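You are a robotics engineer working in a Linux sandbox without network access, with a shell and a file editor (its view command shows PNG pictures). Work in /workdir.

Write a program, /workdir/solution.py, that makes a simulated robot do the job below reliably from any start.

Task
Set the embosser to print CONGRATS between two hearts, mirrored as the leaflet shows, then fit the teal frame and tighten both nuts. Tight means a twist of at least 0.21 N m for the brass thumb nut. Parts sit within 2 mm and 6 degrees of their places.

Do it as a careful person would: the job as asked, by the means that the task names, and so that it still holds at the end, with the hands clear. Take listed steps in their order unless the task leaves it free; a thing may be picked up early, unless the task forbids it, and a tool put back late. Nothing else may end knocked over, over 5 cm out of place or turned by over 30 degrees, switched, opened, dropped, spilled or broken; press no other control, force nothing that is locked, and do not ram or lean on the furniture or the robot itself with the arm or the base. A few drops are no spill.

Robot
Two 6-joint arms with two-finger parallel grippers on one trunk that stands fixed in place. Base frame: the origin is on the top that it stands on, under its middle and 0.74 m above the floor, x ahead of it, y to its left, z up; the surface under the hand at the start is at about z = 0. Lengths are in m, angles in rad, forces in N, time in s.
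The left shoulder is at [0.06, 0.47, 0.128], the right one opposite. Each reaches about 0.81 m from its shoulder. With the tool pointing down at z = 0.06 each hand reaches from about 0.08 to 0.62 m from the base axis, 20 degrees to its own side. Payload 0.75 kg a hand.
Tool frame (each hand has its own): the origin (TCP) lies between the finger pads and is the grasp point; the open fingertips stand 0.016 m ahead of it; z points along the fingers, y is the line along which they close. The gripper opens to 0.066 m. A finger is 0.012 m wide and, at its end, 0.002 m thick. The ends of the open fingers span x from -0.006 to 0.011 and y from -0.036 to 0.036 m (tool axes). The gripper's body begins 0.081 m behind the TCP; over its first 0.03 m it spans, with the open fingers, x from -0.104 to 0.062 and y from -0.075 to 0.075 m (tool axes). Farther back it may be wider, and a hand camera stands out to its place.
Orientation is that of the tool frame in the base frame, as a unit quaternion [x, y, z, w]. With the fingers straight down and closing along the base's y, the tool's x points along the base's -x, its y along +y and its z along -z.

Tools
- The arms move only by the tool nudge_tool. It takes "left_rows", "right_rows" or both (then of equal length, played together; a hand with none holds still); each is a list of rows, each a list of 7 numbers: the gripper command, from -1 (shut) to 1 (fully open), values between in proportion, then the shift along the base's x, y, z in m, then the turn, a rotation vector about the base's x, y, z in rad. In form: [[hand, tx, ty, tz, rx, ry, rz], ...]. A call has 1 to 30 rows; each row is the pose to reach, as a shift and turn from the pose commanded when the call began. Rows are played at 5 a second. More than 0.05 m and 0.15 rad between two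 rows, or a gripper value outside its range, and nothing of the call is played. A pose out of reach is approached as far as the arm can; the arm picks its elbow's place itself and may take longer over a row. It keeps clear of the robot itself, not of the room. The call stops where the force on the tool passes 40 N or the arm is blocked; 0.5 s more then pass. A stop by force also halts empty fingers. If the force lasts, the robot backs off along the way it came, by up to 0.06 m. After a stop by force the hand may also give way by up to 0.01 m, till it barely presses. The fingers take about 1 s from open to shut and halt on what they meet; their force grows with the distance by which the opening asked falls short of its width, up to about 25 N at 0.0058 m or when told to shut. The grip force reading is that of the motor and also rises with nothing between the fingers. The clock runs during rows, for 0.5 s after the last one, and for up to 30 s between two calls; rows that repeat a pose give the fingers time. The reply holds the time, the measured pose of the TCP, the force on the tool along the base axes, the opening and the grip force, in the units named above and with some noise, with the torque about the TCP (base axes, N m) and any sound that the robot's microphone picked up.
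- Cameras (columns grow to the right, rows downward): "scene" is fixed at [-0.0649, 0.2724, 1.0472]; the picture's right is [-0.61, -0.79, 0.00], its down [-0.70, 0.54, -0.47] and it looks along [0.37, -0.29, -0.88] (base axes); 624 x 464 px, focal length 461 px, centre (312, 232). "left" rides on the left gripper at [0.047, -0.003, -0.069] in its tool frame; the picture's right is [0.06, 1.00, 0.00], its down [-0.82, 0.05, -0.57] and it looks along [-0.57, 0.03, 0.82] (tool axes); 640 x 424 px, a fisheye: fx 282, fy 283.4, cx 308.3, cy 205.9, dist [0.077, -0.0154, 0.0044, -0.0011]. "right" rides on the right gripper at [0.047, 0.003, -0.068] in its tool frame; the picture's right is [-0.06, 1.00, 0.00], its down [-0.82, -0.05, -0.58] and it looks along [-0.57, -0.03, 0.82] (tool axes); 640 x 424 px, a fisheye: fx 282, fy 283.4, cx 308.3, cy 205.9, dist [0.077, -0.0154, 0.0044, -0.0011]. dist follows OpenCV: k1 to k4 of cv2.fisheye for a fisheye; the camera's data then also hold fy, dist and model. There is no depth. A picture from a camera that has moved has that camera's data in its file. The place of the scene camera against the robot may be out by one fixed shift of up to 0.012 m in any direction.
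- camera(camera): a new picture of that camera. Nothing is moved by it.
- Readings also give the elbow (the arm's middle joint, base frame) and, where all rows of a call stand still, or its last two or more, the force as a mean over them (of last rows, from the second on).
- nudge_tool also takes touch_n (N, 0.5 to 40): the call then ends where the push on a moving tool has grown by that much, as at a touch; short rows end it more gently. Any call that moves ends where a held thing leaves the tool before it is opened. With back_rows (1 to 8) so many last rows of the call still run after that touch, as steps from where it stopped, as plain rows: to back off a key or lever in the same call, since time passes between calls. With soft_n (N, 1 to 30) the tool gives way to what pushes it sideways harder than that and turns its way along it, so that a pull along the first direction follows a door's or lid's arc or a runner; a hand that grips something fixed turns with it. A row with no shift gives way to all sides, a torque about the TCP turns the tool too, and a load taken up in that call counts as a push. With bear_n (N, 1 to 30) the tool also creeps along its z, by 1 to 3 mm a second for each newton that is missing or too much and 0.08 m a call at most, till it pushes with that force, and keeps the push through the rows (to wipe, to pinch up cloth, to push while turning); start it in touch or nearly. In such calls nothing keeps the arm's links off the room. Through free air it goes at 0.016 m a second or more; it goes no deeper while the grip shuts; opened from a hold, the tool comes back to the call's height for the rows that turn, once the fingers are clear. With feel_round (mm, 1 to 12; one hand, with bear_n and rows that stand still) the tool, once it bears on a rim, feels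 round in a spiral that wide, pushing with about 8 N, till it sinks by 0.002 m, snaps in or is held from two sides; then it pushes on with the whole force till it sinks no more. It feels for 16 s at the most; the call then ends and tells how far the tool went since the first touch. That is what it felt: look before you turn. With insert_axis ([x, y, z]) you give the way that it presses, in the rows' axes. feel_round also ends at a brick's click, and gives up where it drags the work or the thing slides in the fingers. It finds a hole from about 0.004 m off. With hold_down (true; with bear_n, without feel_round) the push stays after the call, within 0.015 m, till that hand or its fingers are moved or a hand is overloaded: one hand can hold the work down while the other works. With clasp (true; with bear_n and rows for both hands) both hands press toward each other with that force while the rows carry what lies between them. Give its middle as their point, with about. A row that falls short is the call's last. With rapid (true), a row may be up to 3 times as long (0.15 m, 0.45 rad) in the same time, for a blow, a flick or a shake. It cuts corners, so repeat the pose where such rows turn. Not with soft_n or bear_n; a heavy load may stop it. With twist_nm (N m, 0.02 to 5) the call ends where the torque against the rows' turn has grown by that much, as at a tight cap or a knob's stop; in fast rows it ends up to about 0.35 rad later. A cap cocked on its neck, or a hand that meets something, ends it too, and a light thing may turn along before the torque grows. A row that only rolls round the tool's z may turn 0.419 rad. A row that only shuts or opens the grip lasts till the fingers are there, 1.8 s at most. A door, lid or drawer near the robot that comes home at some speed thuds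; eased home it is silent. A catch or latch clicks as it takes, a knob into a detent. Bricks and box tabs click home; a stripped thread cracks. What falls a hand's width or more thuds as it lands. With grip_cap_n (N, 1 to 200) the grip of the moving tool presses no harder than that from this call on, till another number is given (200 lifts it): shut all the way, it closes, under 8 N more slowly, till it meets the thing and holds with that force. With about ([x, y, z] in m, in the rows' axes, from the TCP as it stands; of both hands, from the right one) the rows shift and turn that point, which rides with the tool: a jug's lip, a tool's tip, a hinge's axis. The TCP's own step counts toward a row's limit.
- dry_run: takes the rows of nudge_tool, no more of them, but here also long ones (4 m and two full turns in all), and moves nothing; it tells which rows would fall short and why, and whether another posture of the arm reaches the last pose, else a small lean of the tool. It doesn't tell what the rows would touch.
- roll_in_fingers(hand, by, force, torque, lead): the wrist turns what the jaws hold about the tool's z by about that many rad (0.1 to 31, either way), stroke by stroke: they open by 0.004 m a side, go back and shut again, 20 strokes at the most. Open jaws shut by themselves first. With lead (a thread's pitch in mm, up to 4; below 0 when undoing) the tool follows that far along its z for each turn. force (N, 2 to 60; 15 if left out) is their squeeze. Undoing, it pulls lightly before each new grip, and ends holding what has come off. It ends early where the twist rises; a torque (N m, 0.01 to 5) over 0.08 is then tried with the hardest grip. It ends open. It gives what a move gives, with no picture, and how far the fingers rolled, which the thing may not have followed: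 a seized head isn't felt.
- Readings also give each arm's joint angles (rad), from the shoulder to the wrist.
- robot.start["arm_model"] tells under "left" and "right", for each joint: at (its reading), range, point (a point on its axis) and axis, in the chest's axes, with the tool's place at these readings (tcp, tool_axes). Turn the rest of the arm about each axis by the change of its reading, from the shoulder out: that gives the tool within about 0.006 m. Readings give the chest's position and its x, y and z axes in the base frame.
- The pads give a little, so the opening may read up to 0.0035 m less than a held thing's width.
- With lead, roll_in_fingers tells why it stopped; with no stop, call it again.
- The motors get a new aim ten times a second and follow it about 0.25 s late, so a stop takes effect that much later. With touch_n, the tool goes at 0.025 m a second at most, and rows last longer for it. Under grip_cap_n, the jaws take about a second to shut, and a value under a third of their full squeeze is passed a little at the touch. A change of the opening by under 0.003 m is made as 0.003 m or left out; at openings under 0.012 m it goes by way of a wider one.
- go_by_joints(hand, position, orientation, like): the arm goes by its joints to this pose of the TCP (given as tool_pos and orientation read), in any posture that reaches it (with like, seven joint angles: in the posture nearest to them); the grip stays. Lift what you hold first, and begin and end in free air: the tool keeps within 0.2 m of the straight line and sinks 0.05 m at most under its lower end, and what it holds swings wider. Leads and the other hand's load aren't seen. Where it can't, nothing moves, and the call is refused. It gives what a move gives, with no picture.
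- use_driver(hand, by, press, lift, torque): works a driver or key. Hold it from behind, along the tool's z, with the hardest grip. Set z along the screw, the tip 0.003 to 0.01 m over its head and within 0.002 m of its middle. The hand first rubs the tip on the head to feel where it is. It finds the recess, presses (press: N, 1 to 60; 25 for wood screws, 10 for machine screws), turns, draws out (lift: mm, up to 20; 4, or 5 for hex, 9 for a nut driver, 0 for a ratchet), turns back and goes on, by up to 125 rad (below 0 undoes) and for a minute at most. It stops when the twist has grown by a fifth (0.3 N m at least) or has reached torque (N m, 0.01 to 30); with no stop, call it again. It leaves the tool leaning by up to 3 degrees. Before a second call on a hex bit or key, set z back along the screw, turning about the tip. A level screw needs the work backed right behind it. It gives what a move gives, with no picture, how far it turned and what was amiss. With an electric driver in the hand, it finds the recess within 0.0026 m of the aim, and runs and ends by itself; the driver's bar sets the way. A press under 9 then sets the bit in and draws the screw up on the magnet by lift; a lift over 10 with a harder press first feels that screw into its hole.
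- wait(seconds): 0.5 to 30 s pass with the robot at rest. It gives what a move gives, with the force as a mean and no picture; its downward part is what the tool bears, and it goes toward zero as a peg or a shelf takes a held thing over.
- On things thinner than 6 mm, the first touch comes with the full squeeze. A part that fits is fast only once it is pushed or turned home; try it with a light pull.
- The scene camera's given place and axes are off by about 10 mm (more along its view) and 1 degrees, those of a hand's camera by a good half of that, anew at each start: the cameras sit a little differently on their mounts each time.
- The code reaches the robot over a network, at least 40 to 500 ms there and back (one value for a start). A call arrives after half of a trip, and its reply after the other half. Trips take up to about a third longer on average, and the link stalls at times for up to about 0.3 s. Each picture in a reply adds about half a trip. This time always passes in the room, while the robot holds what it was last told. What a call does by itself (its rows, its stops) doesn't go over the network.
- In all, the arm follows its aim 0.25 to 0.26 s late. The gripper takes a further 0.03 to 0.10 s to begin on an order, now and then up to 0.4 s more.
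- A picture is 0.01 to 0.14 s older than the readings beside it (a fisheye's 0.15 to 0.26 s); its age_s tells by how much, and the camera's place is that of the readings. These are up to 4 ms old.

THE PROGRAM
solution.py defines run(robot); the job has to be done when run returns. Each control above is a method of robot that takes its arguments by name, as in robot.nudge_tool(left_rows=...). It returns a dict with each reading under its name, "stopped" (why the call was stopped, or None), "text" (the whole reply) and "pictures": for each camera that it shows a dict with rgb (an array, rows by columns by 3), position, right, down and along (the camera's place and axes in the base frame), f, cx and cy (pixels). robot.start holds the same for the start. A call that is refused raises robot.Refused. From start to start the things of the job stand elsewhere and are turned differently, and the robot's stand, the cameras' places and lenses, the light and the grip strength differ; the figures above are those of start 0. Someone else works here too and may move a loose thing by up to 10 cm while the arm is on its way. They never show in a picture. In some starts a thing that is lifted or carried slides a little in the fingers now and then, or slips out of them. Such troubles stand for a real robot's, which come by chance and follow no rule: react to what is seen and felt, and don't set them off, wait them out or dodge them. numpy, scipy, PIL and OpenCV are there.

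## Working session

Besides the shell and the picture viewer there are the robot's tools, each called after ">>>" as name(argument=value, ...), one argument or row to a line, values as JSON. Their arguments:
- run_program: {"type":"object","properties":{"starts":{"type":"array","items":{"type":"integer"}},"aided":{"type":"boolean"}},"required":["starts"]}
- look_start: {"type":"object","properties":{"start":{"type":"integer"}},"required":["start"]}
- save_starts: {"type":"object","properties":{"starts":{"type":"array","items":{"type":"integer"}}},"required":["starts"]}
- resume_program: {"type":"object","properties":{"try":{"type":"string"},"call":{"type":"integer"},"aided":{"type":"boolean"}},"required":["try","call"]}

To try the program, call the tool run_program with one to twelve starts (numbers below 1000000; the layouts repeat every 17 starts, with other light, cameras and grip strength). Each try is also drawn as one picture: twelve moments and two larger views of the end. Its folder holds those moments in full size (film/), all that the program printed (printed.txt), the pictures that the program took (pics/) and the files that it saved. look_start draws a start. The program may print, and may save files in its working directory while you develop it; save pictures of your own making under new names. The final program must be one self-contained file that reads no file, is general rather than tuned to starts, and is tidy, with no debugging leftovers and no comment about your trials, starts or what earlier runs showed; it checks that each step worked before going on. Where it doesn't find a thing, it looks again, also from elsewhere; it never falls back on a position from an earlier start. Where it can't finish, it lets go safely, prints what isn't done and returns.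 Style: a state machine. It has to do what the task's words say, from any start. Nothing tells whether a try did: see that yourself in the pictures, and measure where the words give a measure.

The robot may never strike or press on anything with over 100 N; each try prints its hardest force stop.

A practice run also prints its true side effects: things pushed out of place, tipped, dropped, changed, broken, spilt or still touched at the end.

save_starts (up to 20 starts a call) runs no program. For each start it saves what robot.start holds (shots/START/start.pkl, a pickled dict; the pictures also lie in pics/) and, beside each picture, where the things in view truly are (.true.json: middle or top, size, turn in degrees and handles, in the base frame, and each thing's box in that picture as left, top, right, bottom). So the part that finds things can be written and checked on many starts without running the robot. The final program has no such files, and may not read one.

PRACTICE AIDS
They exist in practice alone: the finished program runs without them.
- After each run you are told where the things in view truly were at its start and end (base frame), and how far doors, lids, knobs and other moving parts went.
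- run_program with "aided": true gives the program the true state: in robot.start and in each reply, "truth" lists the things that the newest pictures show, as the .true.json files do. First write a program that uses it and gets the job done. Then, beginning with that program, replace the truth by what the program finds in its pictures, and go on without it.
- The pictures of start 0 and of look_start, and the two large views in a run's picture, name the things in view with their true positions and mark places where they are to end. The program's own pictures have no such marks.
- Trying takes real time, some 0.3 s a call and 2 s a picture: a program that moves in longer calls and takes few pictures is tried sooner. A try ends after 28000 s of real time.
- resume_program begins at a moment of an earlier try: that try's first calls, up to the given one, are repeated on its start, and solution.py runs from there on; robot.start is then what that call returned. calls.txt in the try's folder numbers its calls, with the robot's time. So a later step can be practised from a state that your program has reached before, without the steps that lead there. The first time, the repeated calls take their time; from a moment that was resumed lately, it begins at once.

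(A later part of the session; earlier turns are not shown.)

```bash
cd /workdir; ls; ls runs | tail -20; wc -l src/*.py; cat dev/rp.py
```

```text
dev
pics
runs
shots
solution.py
src
start0
031_start36
031_start37
031_start38
031_start40
031_start41
031_start42
031_start44
032_start0
033_start51
033_start52
033_start55
033_start56
033_start58
033_start60
033_start61
033_start62
033_start63
033_start65
033_start66
033_start67
    92 src/a_math.py
   224 src/b_edges.py
   201 src/c_parts.py
    87 src/d_belief.py
   293 src/e_arm.py
   452 src/f_scene.py
   116 src/g_plan.py
   168 src/h_steps.py
   500 src/i_job.py
     4 src/z_run.py
  2137 total
import re
exec(open('/workdir/dev/lib.py').read()); exec(open('/workdir/dev/rec.py').read())
def read_log(run):
    f=open(f'/workdir/runs/{run}/log.pkl','rb'); out=[]
    while True:
        try: e=pickle.load(f)
        except Exception: return out
        if isinstance(e,list): return e
        out.append(e)
class Done(BaseException): pass
class Replay(Recorder):
    class Refused(Exception): pass
    def __init__(s, run, n=0, stop=10**9):
        s.log=read_log(run); s.start=s.log[0][2]; s.stop=stop; s.clock=0; s.now=[]
        m=re.findall(r'^RESUME *= *\(.*, *(\d+)\)',open(f'/workdir/runs/{run}/solution.py').read(),re.M); s.base=int(m[-1]) if m else 0; s.n=n
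    def entry(s,n):
        name,k,r=s.log[n-s.base]; r=dict(r); r['pictures']={c:{**p,'rgb':cv2.imdecode(p['rgb'],1)} for c,p in r['pictures'].items()}; return name,k,r
    def __getattr__(s,name):
        def call(**k):
            s.n+=1
            if s.n>s.stop or s.n-s.base>=len(s.log): raise Done()
            nm,_,r=s.entry(s.n); assert nm==name,(s.n,nm,name); s.clock=r.get('clock',s.clock); s.now=r.get('truth',s.now); return r
        return call
def job_at(run,n):
    """the job's state just before call n is answered (n is a picture), by feeding readings"""
    cks=sorted(int(f[:4]) for f in os.listdir(f'/workdir/runs/{run}/ck') if f[0] in '01'); k=max(c for c in cks if c<n)
    R=REP.get(run) or REP.setdefault(run,Replay(run)); R.n=k; job=load_job(f'/workdir/runs/{run}',k,R)
    for i in range(k+1,n):
        nm,kw,r=R.entry(i); R.n=i
        if nm=='camera': R.n=i-1; job.scene.observe(job.right if kw['camera']=='right' else job.left)
        else:
            for a in job.scene.arms: a.read(r) if a.side+'_rows' in kw or kw.get('hand')==a.side else None
    R.n=n-1
    return job,R,(job.right if R.entry(n)[1]['camera']=='right' else job.left)
REP={}
def show(run,n,sc=3,box=None,draw=True):
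    job,R,arm=job_at(run,n); v=job.scene.observe(arm); im=big(R.entry(n)[2]['pictures'][arm.side]['rgb'],sc)
    if draw:
        for t,f in v.attempts.items(): drawfit(im,arm.lens,f,sc,{'rail':(255,128,0),'frame':(0,255,255)}.get(t.kind,(0,255,0)))
    if box: im=im[box[1]*sc:box[3]*sc,box[0]*sc:box[2]*sc].copy()
    return label(im,f'{run} {n}'),job,v
if __name__=='__main__':
    run=sys.argv[1]; sc=int(sys.argv[2]); box=eval(sys.argv[3]); cols=int(sys.argv[4])
    sheet([show(run,abs(int(n)),sc,box,int(n)>0)[0] for n in sys.argv[5:]],cols,'/workdir/dev/a.png')
```

```bash
cd /workdir; cat src/i_job.py
```

```text
# ---------------------------------------------------------------- the job

State = enum.Enum("State", "FIND_RAIL SURVEY CHOOSE SEARCH APPROACH GRASP RELAY CARRY SEAT RELEASE "
                           "VERIFY RUN_DOWN TIGHTEN CHECK RECOVER FINISH DONE")

OVERVIEWS = [(0.39, -0.17, 0.36), (0.33, -0.15, 0.3), (0.33, -0.3, 0.33), (0.3, -0.05, 0.33), (0.42, -0.22, 0.3)]
LOOKOUTS = {"right": [(0.3, -0.15), (0.18, -0.08), (0.07, -0.18), (0.11, -0.29), (0.22, -0.34), (0.3, -0.52),
                      (0.38, -0.4), (0.52, -0.48), (0.55, -0.39)],
            "left": [(0.36, -0.05), (0.48, 0.1), (0.35, 0.15), (0.22, 0.1), (0.1, 0.12)]}
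IN_PLACE = spread(*mm(0.6, 0.6, 0.3), 0.005, 0.005, 0.03)
SEATING_TWIST = 0.1
HARDEST_TWIST, HARD_STROKES = 0.4, 7
PROVING_TWISTS = [0.28] * 2 + [0.26] * 3 + [0.24] * 4 + [0.22] * 6      # N m; 0.21 is tight
MOST_MISHAPS, MOST_LOOKS = 25, 50


class Job:
    """The state machine: each state is a method that gives the next state."""

    def __init__(self, robot):
        self.robot, self.scene = robot, Scene(robot)
        self.right, self.left = self.scene.arms
        self.steps = list_steps()
        self.state = State.FIND_RAIL
        self.step = self.part = self.grip = self.origin = None
        self.arm = self.right
        self.lean = np.eye(4)               # of the tool on a nut that is at the end of its reach
        self.parked = set()
        self.surveyed = self.row_checked = False
        self.looks = 0                      # taken in the present search
        self.shunned = []                   # poses of the tool at which a grip has failed
        self.mishaps = 0
        self.trouble = None

    def run(self):
        while self.state is not State.DONE:
            try:
                self.state = getattr(self, self.state.name.lower())()
            except (Interrupted, self.robot.Refused) as reason:
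                print(f"{self.state.name}: {reason}")
                self.state = State.DONE if self.state is State.FINISH else State.RECOVER

    def give_up(self, trouble):
        self.trouble = trouble
        return State.FINISH

    # -- moving about

    def room(self, arm=None):
        return Room(self.scene, arm or self.arm)

    def holding(self):
        return self.part is not None and self.part.carrier is self.arm

    def travel(self, arm, q):
        if q is None:
            raise Interrupted(f"the {arm.side} arm cannot reach")
        self.parked.discard(arm)
        arm.follow(self.room(arm).route(q, arm.opening))

    def rise(self, arm, height=HOVER):
        arm.follow([list(np.linspace(arm.q, self.room(arm).lifted(arm.q, height), 4)[1:])], 0.06, touching=True)

    def park(self, arm):
        if arm not in self.parked:
            self.travel(arm, arm.solve(flat(0.3, arm.shoulder[1], 0, 0.27) @ DOWN))
            self.parked.add(arm)

    def take_turn(self, arm):
        """Gives the table to one arm."""
        self.park(self.left if arm is self.right else self.right)
        self.arm = arm

    def look_from_afar(self, arm, target, distance, yaws=(0,)):
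        q = self.room(arm).vantage(np.array([*target[:2], 0]), distance, yaws)
        if q is None:
            return None
        self.travel(arm, q)
        view = self.scene.observe(arm)
        if self.scene.rail and not self.scene.leaflet:
            self.scene.find_leaflet(view)
        return view

    # -- finding things

    def find_rail(self):
        """Finds the rail, the frame and the leaflet: at first, and again if one of them has been moved."""
        scene, found = self.scene, set()
        self.mishaps += 1
        if self.mishaps > MOST_MISHAPS:
            return self.give_up("the rail or the frame was lost from sight too often")
        if not self.holding():
            self.take_turn(self.right)
        for x, y, distance in OVERVIEWS:
            view = self.look_from_afar(self.arm, (x, y), distance)
            if view is None:
                continue
            if scene.frame and scene.frame.carrier or scene.frame in view.seen or scene.find_frame(view):
                found.add("frame")
            if scene.rail in view.seen or "frame" in found and scene.find_rail(view):
                found.add("rail")
            if len(found) == 2 and not scene.leaflet:
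                scene.find_leaflet(view)
            if len(found) == 2 and scene.leaflet:
                return State.CHOOSE if self.surveyed else State.SURVEY
        return self.give_up("the rail, the frame or the leaflet was not found")

    def survey(self):
        for arm in self.scene.arms:
            self.take_turn(arm)
            if arm is self.left:
                self.scene.doubt_heading(self.right)
            for target in LOOKOUTS[arm.side]:
                view = self.look_from_afar(arm, target, 0.27)
                if view:
                    self.scene.track(view, self.scene.leaflet)
                    self.scene.find_clutter(view)
        self.surveyed = True
        return State.CHOOSE

    def missing(self):
        """The kinds of the parts that are still to be fitted, and are not known to stand anywhere."""
        wanted = collections.Counter(step.kind for step in self.steps if not step.part and step.kind != "frame")
        return list(wanted - collections.Counter(part.kind for part in self.scene.loose()))

    def search(self):
        """Looks for missing parts from one more place; in time, from closer up and from other sides."""
        self.looks += 1
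        if self.looks > MOST_LOOKS:
            return self.give_up("not found: " + ", ".join(map(name_of, self.missing())))
        target = self.scene.likeliest_hiding_place()
        distance = 0.2 if self.looks < 20 else 0.16
        yaws = np.roll([0, -1.2, 1.2], self.looks // 6)
        for arm in (self.left, self.right) if target[1] > 0.03 else (self.right, self.left):
            if Room(self.scene, arm, alone=True).vantage(target * (1, 1, 0), distance, yaws) is not None:
                self.take_turn(arm)
                self.look_from_afar(arm, target, distance, yaws)
                break
        return State.CHOOSE

    # -- fetching

    def choose(self):
        scene = self.scene
        if self.holding():
            return State.CARRY if self.grip.direct else State.RELAY
        if scene.frame is None:
            return State.FIND_RAIL
        step = next((step for step in self.steps if not step.done), None)
        if step is None or step.kind == "frame" and not self.row_checked:
            return State.CHECK
        if step is not self.step:
            self.step, self.shunned = step, []
        if step.tries > 12:
            return self.give_up(f"{step.name} could not be fitted")
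        if step.part:
            self.part = step.part
            return State.RUN_DOWN if step.verified else State.VERIFY
        if self.missing():
            return State.SEARCH
        self.looks = 0
        parts = [scene.frame] if step.kind == "frame" else [part for part in scene.loose() if part.kind == step.kind]
        for part, home in itertools.product(parts, step.homes if step.may_be_home else ()):
            miss = np.abs(gap(scene.rail.pose() @ home, part.pose()))
            if np.all(miss < [3 * MM, 3 * MM, step.rest + 3 * MM, 0.1, 0.1, 0.27]):
                self.part, step.part, step.home, step.may_be_home = part, part, home, False
                part.put(self.place(step.rest / 2), IN_PLACE + spread(0, 0, step.rest / 2, 0, 0, 0), scene.rail)
                return State.VERIFY
        home = apply(scene.rail.pose(), step.homes[0][:3, 3])
        plans = [(plan_grip(scene, step, part.pose(), [part], shun=self.shunned), part) for part in parts]
        plans = [(grip.cost + 3 * np.linalg.norm(part.position() - home), grip, part) for grip, part in plans if grip]
        if not plans:
            print(f"the part for {step.name} cannot be gripped where it seems to be")
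            step.tries += 4
            for part in parts:
                scene.forget(part)
            return State.CHOOSE
        _, self.grip, self.part = min(plans, key=lambda plan: plan[0])
        return State.APPROACH

    def approach(self):
        """Hovers over the part, and makes sure that it is still there."""
        grip, part = self.grip, self.part
        self.take_turn(grip.arm)
        self.step.tries += 0.5
        self.shunned.append(grip.arm.tool_at(grip.q))
        expected = part.position()
        grip.arm.set_opening(grip.opening)
        self.travel(grip.arm, self.room().lifted(grip.q, HOVER))
        view = self.scene.observe(grip.arm)
        if part not in view.seen:
            self.scene.forget(part)
            return State.CHOOSE
        q = grip.arm.solve(part.pose() @ grip.hold, grip.q, roll_slack=0.13)
        if part.kind != self.step.kind or np.linalg.norm(part.position() - expected) > 0.015 or q is None or \
                np.abs(q - grip.q).max() > 0.15 or \
                Room(self.scene, grip.arm, [part]).clearance([grip.arm.tool_at(q)], grip.opening) < 0:
            self.shunned.pop()
            return State.CHOOSE
        grip.q = q
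        return State.GRASP

    def grasp(self):
        arm, part, step = self.arm, self.part, self.step
        step.tries += 0.5
        goal = arm.tool_at(self.grip.q)
        arm.follow([list(np.linspace(arm.q, self.room().lifted(self.grip.q, 0.02), 3)[1:]), [self.grip.q]], 0.05)
        if np.linalg.norm(gap(arm.pose(), goal)[:3]) > 1.2 * MM:
            arm.settle(goal, 1.2 * MM)
        arm.set_opening(0)
        if abs(arm.opening - JAWS.get(step.kind, TILE_JAWS).width + 1.5 * MM) > 3.5 * MM:
            raise Interrupted(f"the fingers did not close on the part for {step.name}")
        self.shunned.pop()
        self.origin, step.may_be_home = part.pose(), True
        # the pads centre the part between them and square it up
        local = inv(arm.pose()) @ part.pose()
        square = inv(self.grip.hold)
        pitch = rotvec(local[:3, :3] @ square[:3, :3].T)[1]
        local = pose(rot(Y_AXIS * pitch) @ square[:3, :3], local[:3, 3] * (1, 0, 1))
        sides = adjoint(inv(pose(local[:3, :3])))
        part.put(arm.pose() @ local, sides @ spread(*mm(1, 0.4, 1), 0.008, 0.015, 0.008) @ sides.T, arm)
        self.rise(arm)
        return State.CHOOSE

    def relay(self):
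        """Sets the part down where it can be gripped in the way that fitting it needs."""
        arm, part = self.arm, self.part
        self.grip.direct = False
        spot = plan_relay(self.scene, self.step, arm, part)
        if spot is None:
            return self.give_up(f"there is no free place to set down the part for {self.step.name}")
        self.bring_over(spot, 2 * HOVER)
        self.scene.observe(arm)
        if self.room().distances(apply(spot, [5 * MM * UP]))[0] < 0.025:
            self.step.tries += 0.5
            return State.RELAY
        self.set_down(spot)
        return State.CHOOSE

    def bring_over(self, spot, height=HOVER):
        q = self.arm.solve(spot @ inv(self.part.local), roll_slack=0.2)
        self.travel(self.arm, q if q is None else self.room().lifted(q, height))

    def set_down(self, spot):
        arm, part = self.arm, self.part
        arm.glide(shift(z=5 * MM) @ spot @ inv(part.local))
        if part.position()[2] > spot[2, 3] + 12 * MM:
            raise Interrupted("something is in the way")
        arm.glide(shift(z=-1 * MM) @ spot @ inv(part.local), 0.02, touching=True)
        T = part.pose()
        arm.set_opening(JAWS.get(self.step.kind, TILE_JAWS).openings[1])
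        part.put(flat(*T[:2, 3], yaw_of(T)), on_table(2 * MM, 0.05))
        self.rise(arm)

    # -- fitting

    def place(self, height):
        """The pose of the part at some height over its home."""
        return self.scene.rail.pose() @ shift(z=height) @ self.step.home

    def height(self):
        """How high the part's highest key point is over its home."""
        points = np.c_[self.step.key_points, np.zeros(len(self.step.key_points))]
        return apply(inv(self.place(0)) @ self.part.pose(), points)[:, 2].max()

    def carry(self):
        arm, part, step, scene = self.arm, self.part, self.step, self.scene
        finish = best_home(scene, step, arm, inv(part.local))
        if finish is None:
            return State.RELAY
        step.home = finish[1]
        self.bring_over(self.place(step.mouth + 4 * MM), 0.026)
        step.tries += 0.5
        return self.hindrance() or State.SEAT

    def sees_rail(self, view):
        return any(self.scene.rail in (thing, thing.carrier) for thing in view.seen)

    def hindrance(self):
        """Measures the held part and the rail; gives the state that has to come first if either is amiss."""
        view = self.scene.observe(self.arm)
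        if not self.sees_rail(view):
            return State.FIND_RAIL
        swivelled = tilt_of(self.grip.hold @ self.part.local) > 0.15
        if swivelled or self.part not in view.seen and self.step.tries < 6:
            return State.RELAY
        return None

    def line_up(self, offset):
        """Trims the wrist until the shoulder alone would take the part into the mouth."""
        arm, step = self.arm, self.step
        for slack in np.linspace(1, 1.5, 12) * step.slack:
            goal = self.place(step.mouth) @ shift(*offset)
            if step.kind == "nut":
                goal[:3, :3] = self.part.pose()[:3, :3]
            turns, (x, y, _, yaw) = arm.fine_step(self.part.pose(), goal)
            points = step.key_points @ goal[:2, :2].T
            misses = ((x, y) + yaw * points[:, ::-1] * (-1, 1)) @ goal[:2, :2]
            if np.abs(misses).max() < slack:
                return True
            if np.abs(turns[arm.WRIST]).max() > 0.03:
                return False
            arm.turn_joints(turns, arm.WRIST)
        return False

    def sink_to(self, height):
        """Moves the part up or down by the shoulder alone, which keeps it in line."""
        arm = self.arm
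        lever = (adjoint(shift(*-self.part.position())) @ arm.chain(arm.q)[1])[2, 1]
        arm.turn_joints(np.eye(6)[1] * (height - self.height()) / lever, arm.SHOULDER)

    def seat(self):
        arm, part, step, scene = self.arm, self.part, self.step, self.scene
        for attempt in range(10):
            arm.glide(self.place(step.mouth + 4 * MM) @ inv(part.local), 0.04)
            if state := self.hindrance():
                self.rise(arm)
                return state
            offset = 0.25 * MM * max(attempt - 1, 0) ** 0.7 * np.array([math.cos(2.4 * attempt), math.sin(2.4 * attempt)])
            if self.height() < step.mouth + 1 * MM or not self.line_up(offset):
                continue
            for beyond in (1.3 * MM, 2.8 * MM):
                self.sink_to(step.mouth - step.catch - beyond)
                if step.kind in ("frame", "nut"):
                    scene.observe(arm)
                if self.height() < step.mouth - step.catch:
                    return State.RELEASE
            scene.rail.doubt(on_table(0.5 * MM, 0.004))
            self.sink_to(step.mouth + 4 * MM)
        self.rise(arm)
        return State.RELAY

    def release(self):
        """Lowers the engaged part all the way, and lets go."""
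        arm, part, step, scene = self.arm, self.part, self.step, self.scene
        if self.height() > step.rest + 8 * MM:
            arm.glide(self.place(step.rest + 1 * MM) @ inv(part.local), 0.015, touching=True)
        self.sink_to(step.rest)
        arm.set_opening(JAWS.get(step.kind, TILE_JAWS).openings[1])
        scene.rail.doubt(on_table(0.5 * MM, 0.004))
        part.put(self.place(step.rest), IN_PLACE, scene.rail)
        step.part = part
        self.rise(arm)
        return State.VERIFY

    def sight(self, part):
        """Whether a part on the rail shows: from here, or else from two other places."""
        for yaws in (None, (0, 0.6, -0.6), (1.2, -1.2, 0.6)):
            view = self.look_from_afar(self.arm, part.position(), 0.15, yaws) if yaws else self.scene.observe(self.arm)
            if view and part is not self.scene.frame and not (part in view.seen and view.attempts[part].share > 0.8):
                self.scene.track(view, part, 0.0, [(np.eye(4), anyhow(2 * MM, 0.08))])
            if view and part in view.seen:
                return True
        return False

    def verify(self):
        """Looks whether the part is home (a nut: on its stud), and if so counts it as fitted."""
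        part, step, scene = self.part, self.step, self.scene
        sighted = self.sight(part)
        if not sighted and not self.sees_rail(scene.observe(self.arm)):
            return State.FIND_RAIL
        if not sighted or not step.is_home(part, step.rest):
            self.take_back(step)
            return State.CHOOSE
        step.verified, step.done = True, step.kind != "nut"
        if part is scene.frame:
            scene.pin_frame(step.home)
        return State.CHOOSE

    def take_back(self, step):
        """The step's part is not in its place."""
        self.scene.forget(step.part)
        step.part, step.verified, step.done = None, False, False

    # -- tightening

    def see_nut(self):
        """Measures the nut on its stud, and the rail, which a stroke may have nudged."""
        self.scene.rail.doubt(on_table(0.5 * MM, 0.003))
        self.part.doubt(spread(0, 0, 0.7 * MM, 0, 0, 0))
        if self.part not in self.scene.observe(self.arm).seen:
            self.step.verified = False
            raise Interrupted("the nut does not show on its stud")

    def centre_on_nut(self, offset=0.0):
        """Brings the fingers round the nut; tells whether they are well placed."""
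        arm = self.arm
        for attempt in range(5):
            goal = on_nut(self.part, self.lean, yaw_of(arm.pose() @ DOWN)) @ shift(-offset)
            miss = np.max(np.abs(gap(arm.pose(), goal))[:5] / [1.2 * MM, 1.2 * MM, 1.3 * MM, 0.035, 0.035])
            if miss < 1 + 0.15 * attempt or attempt == 4:
                return miss < 2
            arm.glide(goal)

    def stroke(self, turn, pace, squeeze, twist):
        """Grips the nut, turns it, lets go and turns back; tells whether the nut resisted with that twist."""
        arm, start = self.arm, self.arm.q
        resisted = arm.screw(turn, pace, THREAD_PITCH, squeeze, twist)
        if abs(arm.opening - JAWS["nut"].width) > 6 * MM:
            raise Interrupted("the nut is not between the fingers")
        if not resisted:
            self.part.local = self.part.local @ shift(z=-np.clip(self.height(), 0, turn / (2 * math.pi) * THREAD_PITCH))
        arm.set_opening(TURNING_OPENING)
        arm.roll((start - arm.q) @ arm.roll_way)
        self.see_nut()
        return resisted

    def run_down(self):
        """Spins the nut down its stud, stroke by stroke, until it meets the frame."""
        part, step = self.part, self.step
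        step.tries += 1
        for angle, arm in itertools.product(range(11), sorted(self.scene.arms, key=lambda arm: arm is not self.arm)):
            self.lean = leaning(part.position() - arm.shoulder, angle * DEG)
            if plan := plan_strokes(self.scene, arm, part, self.lean):
                break
        else:
            return self.give_up(f"there is no room to turn {step.name}")
        start, span = plan
        self.take_turn(arm)
        arm.set_opening(TURNING_OPENING)
        self.travel(arm, self.room().lifted(start, 0.025))
        self.see_nut()
        resisted = False
        for _ in range(math.ceil(1.7 * step.rest / THREAD_PITCH * 2 * math.pi / span)):
            self.centre_on_nut()
            if self.height() > 1.2 * THREAD_PITCH and not resisted:
                resisted = self.stroke(span, 0.4, 10, SEATING_TWIST)
            elif resisted := self.stroke(min(span, 2.2), 0.1, FULL_SQUEEZE, SEATING_TWIST):
                return State.TIGHTEN
        self.rise(arm)
        return State.CHOOSE

    def tighten(self):
        """Twists as hard as the pads hold, in short strokes, until the wrist has felt well over the twist asked for."""
        for count, twist in enumerate([HARDEST_TWIST] * HARD_STROKES + PROVING_TWISTS):
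            centred = self.centre_on_nut(2 * MM)
            resisted = self.stroke(0.6, 0.03, FULL_SQUEEZE, twist)
            if resisted and centred and count >= HARD_STROKES and self.height() < 2 * MM:
                print(f"{self.step.name} holds a twist of {twist} N m")
                self.step.done = True
                break
        self.step.tries += 2
        self.rise(self.arm)
        return State.CHOOSE

    def check(self):
        """Looks along the rail, before the frame covers the tiles and at the end."""
        scene, placed, seen = self.scene, [step for step in self.steps if step.done], set()
        self.take_turn(self.right)
        for x in (0.06, -0.06):
            view = self.look_from_afar(self.arm, apply(scene.rail.pose(), x * X_AXIS), 0.16)
            if view and scene.rail not in view.seen:
                return State.FIND_RAIL
            seen |= view.seen if view else set()
        amiss = [step for step in placed if not ((step.part in seen or self.sight(step.part)) and step.is_home(step.part))]
        if len(placed) == len(self.steps):
            names = ", ".join(step.name for step in amiss)
            return self.give_up(f"not seen in its place at the end: {names}") if amiss else State.FINISH
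        for step in amiss:
            self.take_back(step)
        self.row_checked = not amiss
        return State.CHOOSE

    # -- when things go wrong

    def recover(self):
        """After a stop: notes whether the part is still in the fingers, gets the hand into free air, and looks."""
        arm, part = self.arm, self.part
        self.mishaps += 1
        if self.mishaps > MOST_MISHAPS:
            return self.give_up("too many moves were stopped")
        if self.holding():
            arm.set_opening(0)
            if arm.opening < JAWS.get(part.kind, TILE_JAWS).width - 6 * MM:
                self.scene.forget(part)
        if not self.holding():
            arm.set_opening(max(arm.opening, self.grip.opening if self.grip else FULL_OPENING))
        if arm.pose()[2, 3] < 0.09:
            self.rise(arm)
        if not self.surveyed:
            return State.FIND_RAIL
        if self.step:
            self.step.tries += 0.5
        self.scene.observe(arm)
        return State.CHOOSE

    def finish(self):
        """Says what is not done, puts back what a hand still holds, and takes the hands away."""
        for step in self.steps:
            if not step.done:
                print(f"not done: {step.name}")
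        print(self.trouble or "the job is done")
        if self.holding():
            self.bring_over(self.origin)
            self.set_down(self.origin)
        for arm in self.scene.arms:
            self.park(arm)
        return State.DONE
```

```bash
cd /workdir; cat src/e_arm.py; cat dev/t52.py; cat dev/x12.py
```

```text
# ---------------------------------------------------------------- the arms

DOWN = pose(np.diag([-1.0, 1.0, -1.0]))     # the tool pointing down, its camera towards the robot
FULL_OPENING, FULL_SQUEEZE = 66 * MM, 200


class Interrupted(Exception):
    """A move was stopped or fell far short."""


def fold_margin(q):
    """How much farther an arm may fold before the gripper's body meets the upper arm."""
    return min(2.99 - 0.3 * q[4] - 0.06 * (math.sin(q[5]) ** 2 + abs(q[3])), 2.77) - q[2]


class Drive:
    """How an arm's joints trail their aims: by a sag under gravity, and by a play against the way they go.

    It is learnt from move to move, together with the offset between the true aim and the one reckoned here.
    """

    SAG = np.diag([0, 0.065, 0.029, 0.02, 0.03, 0]) + np.diag([0, -0.037, 0, 0, 0], 1)
    PLAY = np.array([4.6, 10.5, 7.6, 2.2, 1.7, 5.5]) * 1e-3
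    SCATTER = np.array([1.2, 2.0, 1.5, 2.0, 2.2, 2.5]) * 1e-3
    WANDER = 0.75 * MM

    def __init__(self):
        self.bias, self.play = np.zeros(6), self.PLAY.copy()
        self.cov = spread(*mm(3, 3, 3), 0.008, 0.008, 0.008, *self.SCATTER, *self.PLAY / 6)

    def lead(self, J, way=0):
        return self.SAG @ J[2] + self.bias + way * self.play

    def doubt_aim(self, sigma):
        self.cov[:6], self.cov[:, :6] = 0, 0
        self.cov[:6, :6] = anyhow(sigma, 3 * sigma)

    def learn(self, T, J, lag, way, travel):
        """Takes the lag after a free move; gives the change that the reckoned aim needs."""
        self.cov[6:12, 6:12] += spread(*self.SCATTER / 3) * min(0.02 + travel, 1)
        offset = np.linalg.solve(J, np.block([[np.eye(3), np.zeros((3, 3))], [np.zeros((3, 3)), T[:3, :3]]]))
        moved = way != 0
        H = np.hstack([offset, np.eye(6), np.diag(way)])[moved]
        noise = spread(*self.SCATTER[moved]) + self.WANDER ** 2 * H[:, :3] @ H[:, :3].T
        gain = self.cov @ H.T @ np.linalg.inv(H @ self.cov @ H.T + noise)
        change = gain @ (lag - self.lead(J, way))[moved]
        self.cov -= gain @ H @ self.cov
        self.bias += change[6:12]
        self.play += change[12:]
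        return -offset @ change[:6]


class Arm:
    """One arm. Its true joint angles are the read ones plus an error that the cameras measure."""

    JOINTS = [0, 1, 3, 4, 5, 6]
    SHOULDER, WRIST = [1], [3, 4, 5]
    WOBBLE = np.array([0.7, 0.9, 1.2, 2.0, 2.0, 2.0]) * 1e-3
    STRAIGHT_ELBOW = 0.45

    def __init__(self, robot, side, belief):
        self.robot, self.side, self.belief = robot, side, belief
        start, model = robot.start, robot.start["arm_model"][side]
        chest = pose(orthonormal(start["chest axes"]), start["chest position"])
        self.home = np.array(model["at"])[self.JOINTS]
        self.limits = np.array(model["range"])[self.JOINTS].T
        self.points = apply(chest, np.array(model["point"])[self.JOINTS])
        self.axes = unit(np.array(model["axis"])[self.JOINTS] @ chest[:3, :3].T)
        self.home_pose = chest @ pose(orthonormal(model["tool_axes"]), model["tcp"])
        self.shoulder = self.points[1]
        self.roll_way = np.eye(6)[5] * np.sign(self.axes[5] @ self.home_pose[:3, 2])

        self.error = np.zeros(12)           # a lasting part, and a part that changes with the posture
        belief.enrol(self, spread(*np.array([1.2, 1.2, 1.5, 3, 3, 4]) * DEG, *self.WOBBLE))
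        picture = start["pictures"][side]
        self.lens = Lens(picture)
        given = pose(orthonormal([picture["right"], picture["down"], picture["along"]]), picture["position"])
        self.camera = Thing(belief, "camera", None, inv(self.home_pose) @ given,
                            spread(*mm(4, 4, 7), 0.01, 0.01, 0.01), self)

        self.q = self.home.copy()
        self.opening, self.grip = start[f"{side}_opening"], 1.0
        self.drive, self.trim = Drive(), np.zeros(6)
        self.aim = self.q + self.drive.lead(self.jacobian(self.q)[1])

    # -- kinematics

    def chain(self, q):
        """The tool's pose, and the twist that each joint gives it."""
        R, p, twists = np.eye(3), np.zeros(3), np.zeros((2, 6, 3))
        for i, (axis, point, turn) in enumerate(zip(self.axes, self.points, q - self.home)):
            twists[0, i], twists[1, i] = R @ point + p, R @ axis
            R = R @ rot(axis * turn)
            p = twists[0, i] - R @ point
        return pose(R, p) @ self.home_pose, np.vstack([np.cross(twists[0], twists[1]).T, twists[1].T])

    def tool_at(self, q):
        return self.chain(q + self.error[:6] + self.error[6:])[0]

    def pose(self):
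        return self.tool_at(self.q)

    def sensitivity(self):
        S = np.zeros((6, len(self.belief.cov)))
        S[:, self.slot] = np.tile(self.chain(self.q + self.error[:6] + self.error[6:])[1], 2)
        return S

    def correct(self, step):
        self.error += step

    def jacobian(self, q):
        T, twists = self.chain(q)
        return T, adjoint(shift(*-T[:3, 3])) @ twists

    def _miss(self, q, T):
        now, J = self.jacobian(q)
        return gap(now, T), J

    def solve(self, T, near=None, roll_slack=0.0):
        """Joint readings that put the true tool at T, or None. The last joint may stop short by roll_slack."""
        error = self.error[:6] + self.error[6:]
        if near is None:
            way = T[:3, 3] - self.shoulder
            q = np.array([math.atan2(way[1], way[0]) * self.axes[0, 2], 0.2, 1.4, 0, 1.5, 0])
            q[5] = rotvec(self.chain(q)[0][:3, :3].T @ T[:3, :3])[2] * self.roll_way[5]
        else:
            q = near + error
        for _ in range(20):
            miss, J = self._miss(q, T)
            if np.abs(miss).max() < 1e-5:
                break
            step = np.linalg.solve(J.T @ J + 1e-6 * np.eye(6), J.T @ miss)
            q = q + step / max(1.0, np.abs(step).max() / 0.4)
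        else:
            return None
        q = q - error
        if near is None:
            q[5] = wrap(q[5])
        allowed = q.clip(self.limits[0] + 0.06, self.limits[1] - 0.06)
        if q[2] < self.STRAIGHT_ELBOW or fold_margin(allowed) < 0.01 or np.any(np.abs(q - allowed) > np.eye(6)[5] * roll_slack):
            return None
        return allowed

    def fine_step(self, now, goal):
        """The turns of shoulder and wrist that take a held pose to the goal's place and heading,
        and the shift and turn that the wrist contributes."""
        J = (adjoint(shift(*-now[:3, 3])) @ self.sensitivity()[:, self.slot])[[0, 1, 2, 5], :6]
        step = np.zeros(6)
        step[self.SHOULDER + self.WRIST] = np.linalg.solve(J[:, self.SHOULDER + self.WRIST], gap(now, goal)[[0, 1, 2, 5]])
        return step, J[:, self.WRIST] @ step[self.WRIST]

    # -- readings

    def read(self, reply):
        """Takes the joint angles that agree best with the read ones and with the read pose of the tool."""
        side = self.side
        q = np.array(reply[f"{side}_joint angles"])[self.JOINTS]
        miss, J = self._miss(q, pose(Rotation.from_quat(reply[f"{side}_orientation"]).as_matrix(),
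                                     reply[f"{side}_tool_pos"]))
        weighted = J.T / np.square([0.1 * MM, 0.0008]).repeat(3)
        q = q + np.linalg.solve(weighted @ J + np.eye(6) / 0.0007 ** 2, weighted @ miss)
        travel = np.abs(q - self.q) @ [1, 1, 1, 1, 1, 0.3]
        keep = math.exp(-travel / 0.5 - min(travel, 0.02))
        self.error[6:] *= keep
        self.belief.fade(slice(self.slot.start + 6, self.slot.stop), keep, (1 - keep ** 2) * spread(*self.WOBBLE))
        self.q, self.opening = q, reply[f"{side}_opening"]
        return reply

    def snap(self):
        return self.robot.camera(camera=self.side)["pictures"][self.side]["rgb"]

    # -- moves

    def lose_aim(self):
        """After a stop the robot aims so as to stay where it is."""
        self.aim = self.q + self.drive.lead(self.jacobian(self.q)[1])
        self.drive.doubt_aim(2.5 * MM)

    def _play(self, aims, **options):
        base, rows = self.chain(self.aim)[0], []
        for aim in aims:
            rows.append([self.grip, *gap(base, self.chain(aim)[0]).tolist()])
        reply = self.read(self.robot.nudge_tool(**{f"{self.side}_rows": rows}, **options))
        self.aim = aims[-1].copy()
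        if reply["stopped"] or "out of reach" in reply["text"] or np.abs(self.aim - self.q).max() > 0.15:
            self.lose_aim()
            raise Interrupted(reply["stopped"] or f"the {self.side} arm fell short")
        return reply

    def _drive(self, aims):
        steps = []
        for a, b in zip([self.aim] + aims, aims):
            step = gap(self.chain(a)[0], self.chain(b)[0])
            count = math.ceil(max(np.linalg.norm(step[:3]) / 0.045, np.linalg.norm(step[3:]) / 0.135, 1))
            steps += list(np.linspace(a, b, count + 1)[1:])
        steps += steps[-1:]
        for first in range(0, len(steps), 30):
            self._play(steps[first:first + 30])
            if self.grip == -1 and self.opening < 8 * MM:
                raise Interrupted("the fingers are empty")

    def _paced(self, knots, speed):
        """Joint angles along the knots, one for each row, easing in and out."""
        steps = [gap(self.chain(a)[0], self.chain(b)[0]) for a, b in zip(knots, knots[1:])]
        along = np.cumsum([0] + [max(np.linalg.norm(step[:3]) / (0.2 * speed), np.linalg.norm(step[3:]) / 0.11, 1e-6)
                                 for step in steps])
        count = math.ceil(along[-1] + min(4.0, 2 * along[-1]))
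        pace = np.minimum(np.minimum(np.arange(1, count + 1) / 3, (np.arange(count, 0, -1) / 4) ** 1.5), 1)
        return np.stack([np.interp(np.cumsum(pace) / pace.sum() * along[-1], along, joint)
                         for joint in np.transpose(knots)], 1)

    def follow(self, legs, speed=0.12, touching=False):
        """Goes through the legs, each a list of joint angles that leads on from the one before."""
        before, start, place, way, aims = self.q, self.q, self.q, np.zeros(6), []
        self.trim = np.zeros(6)
        for leg in legs:
            for q in self._paced([start, *leg], speed):
                driven = np.abs(q - place) > 0.0015
                way, place = np.where(driven, np.sign(q - place), way), np.where(driven, q, place)
                aims.append((q + self.drive.lead(self.jacobian(q)[1], way)).clip(*self.limits))
            start = leg[-1]
        if aims:
            self._drive(aims)
        if aims and not touching:
            travel = np.abs(self.q - before)
            self.aim += self.drive.learn(*self.jacobian(self.q), self.aim - self.q, way * (travel > 0.004), travel.sum())

    def turn_joints(self, step, joints):
        """Turns only the given joints. The others are aimed at the middle of their play, where they stay put.
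        A joint leaps as it breaks loose, so a short turn takes a run-up."""
        way = np.zeros(6)
        way[joints] = np.sign(step[joints]) * (np.abs(step[joints]) > 0.0016)
        step, before = step * (way != 0), self.q
        start = self.q + self.drive.lead(self.jacobian(self.q)[1], way) + self.trim
        goal = start + step
        short = (way != 0) & (np.abs(step) < 0.006) & np.isin(range(6), self.WRIST)
        start = np.where(short, goal - way * (0.01 + 2 * self.drive.play), start)
        self._drive([start] * (1 + short.any()) + [start + share * (goal - start) for share in (0.4, 0.75, 1)])
        if joints is self.WRIST:
            self.trim[joints] += np.clip((step - self.q + before) / 2, -0.003, 0.003)[joints]

    def straight(self, q_from, T, roll_slack=0.2):
        """A leg on which the tool goes straight to T, or None."""
        start = self.tool_at(q_from)
        step = gap(start, T)
        count = math.ceil(max(np.linalg.norm(step[:3]) / 0.015, np.linalg.norm(step[3:]) / 0.2, 1))
        leg = [q_from]
        for share in np.arange(1, count + 1) / count:
            leg.append(self.solve(pose(rot(step[3:] * share) @ start[:3, :3], start[:3, 3] + step[:3] * share),
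                                  leg[-1], roll_slack))
            if leg[-1] is None:
                return None
        return leg[1:]

    def glide(self, T, speed=0.05, touching=False):
        leg = self.straight(self.q, T)
        if leg is None:
            raise Interrupted(f"the {self.side} arm cannot reach")
        self.follow([leg], speed, touching)

    def settle(self, T, within, tries=3):
        for _ in range(tries):
            self.glide(T)
            if np.linalg.norm(gap(self.pose(), T)[:3]) < within:
                break

    def set_opening(self, opening):
        self.grip = float(np.clip(2 * opening / FULL_OPENING - 1, -1, 1))
        self._play([self.aim] * 2, grip_cap_n=FULL_SQUEEZE)

    def _sweep(self, step, pace):
        shares = np.linspace(0, 1, min(math.ceil(abs(step[5]) / pace), 24) + 1)[1:]
        return [self.aim + share * step for share in (*shares, 1, 1)]

    def roll(self, turn):
        """Rolls the last joint briskly, clockwise from behind."""
        self._play(self._sweep(turn * self.roll_way, 0.42), rapid=True)

    def screw(self, turn, pace, pitch, squeeze, twist):
        """Shuts the fingers and rolls them down a thread; tells whether the twist rose as far as given.
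        Shutting and rolling are one call, so that the twist counts from nothing."""
        sink = turn / (2 * math.pi) * pitch / self.jacobian(self.q)[1][2, 1]
        self.grip = -1.0
        try:
            self._play([self.aim] * 4 + self._sweep(turn * self.roll_way - sink * np.eye(6)[1], pace),
                       rapid=pace > 0.14, grip_cap_n=squeeze, twist_nm=twist)
        except Interrupted as stop:
            if "torque" not in str(stop):
                raise
            return True
        return False
exec(open('/workdir/dev/rp.py').read().split("if __name__")[0])
import glob
np.set_printoptions(precision=2)
for run in sorted(glob.glob('runs/031_*')+glob.glob('runs/023_*')):
    run=run.split('/')[1]
    if 'fell short' not in open(f'runs/{run}/trace.txt').read(): continue
    L=read_log(run); c=0
    for n,(nm,k,r) in enumerate(L):
        if nm=='nudge_tool' and ('reach' in r['text'] or 'short' in r['text']):
            t=r['text']; i=min(x for x in (t.find('reach'),t.find('short')) if x>=0); c+=1
            if c<4: print(run,n,len(k.get('right_rows',[])),np.array(r['right_joint angles']),np.array(r['right_tool_pos'])*1e3,t[max(0,i-60):i+130].replace('\n',' '))
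def experiment(job):
    arm, robot = job.right, job.robot
    base = arm.chain(arm.aim)[0]
    print(arm.limits)
    first = True
    for q3 in (0.0, 0.5):
      for pitch in (0.0, 0.4, 0.8, 1.2, 1.5, 1.8):
        for roll in (0.0, 1.57, 3.0):
            if q3 and roll: continue
            out = []
            elbows = np.linspace(2.2, 2.92, 25)
            sh = max(math.pi - 2.7 - pitch, -0.9) + 0.0
            rows = [[1.0, *gap(base, arm.chain(np.array([0.3, sh, e, q3, pitch + 0.02, roll]))[0]).tolist()] for e in elbows]
            T = arm.chain(np.array([0.3, sh, 2.7, q3, pitch, roll]))[0]
            try:
                r = robot.dry_run(right_rows=rows)
                print(q3, pitch, roll, "sh %.2f" % sh, T[:3, 3] * 1e3, r["text"][:260].replace("\n", " "))
            except robot.Refused as e: print("refused", e)
```

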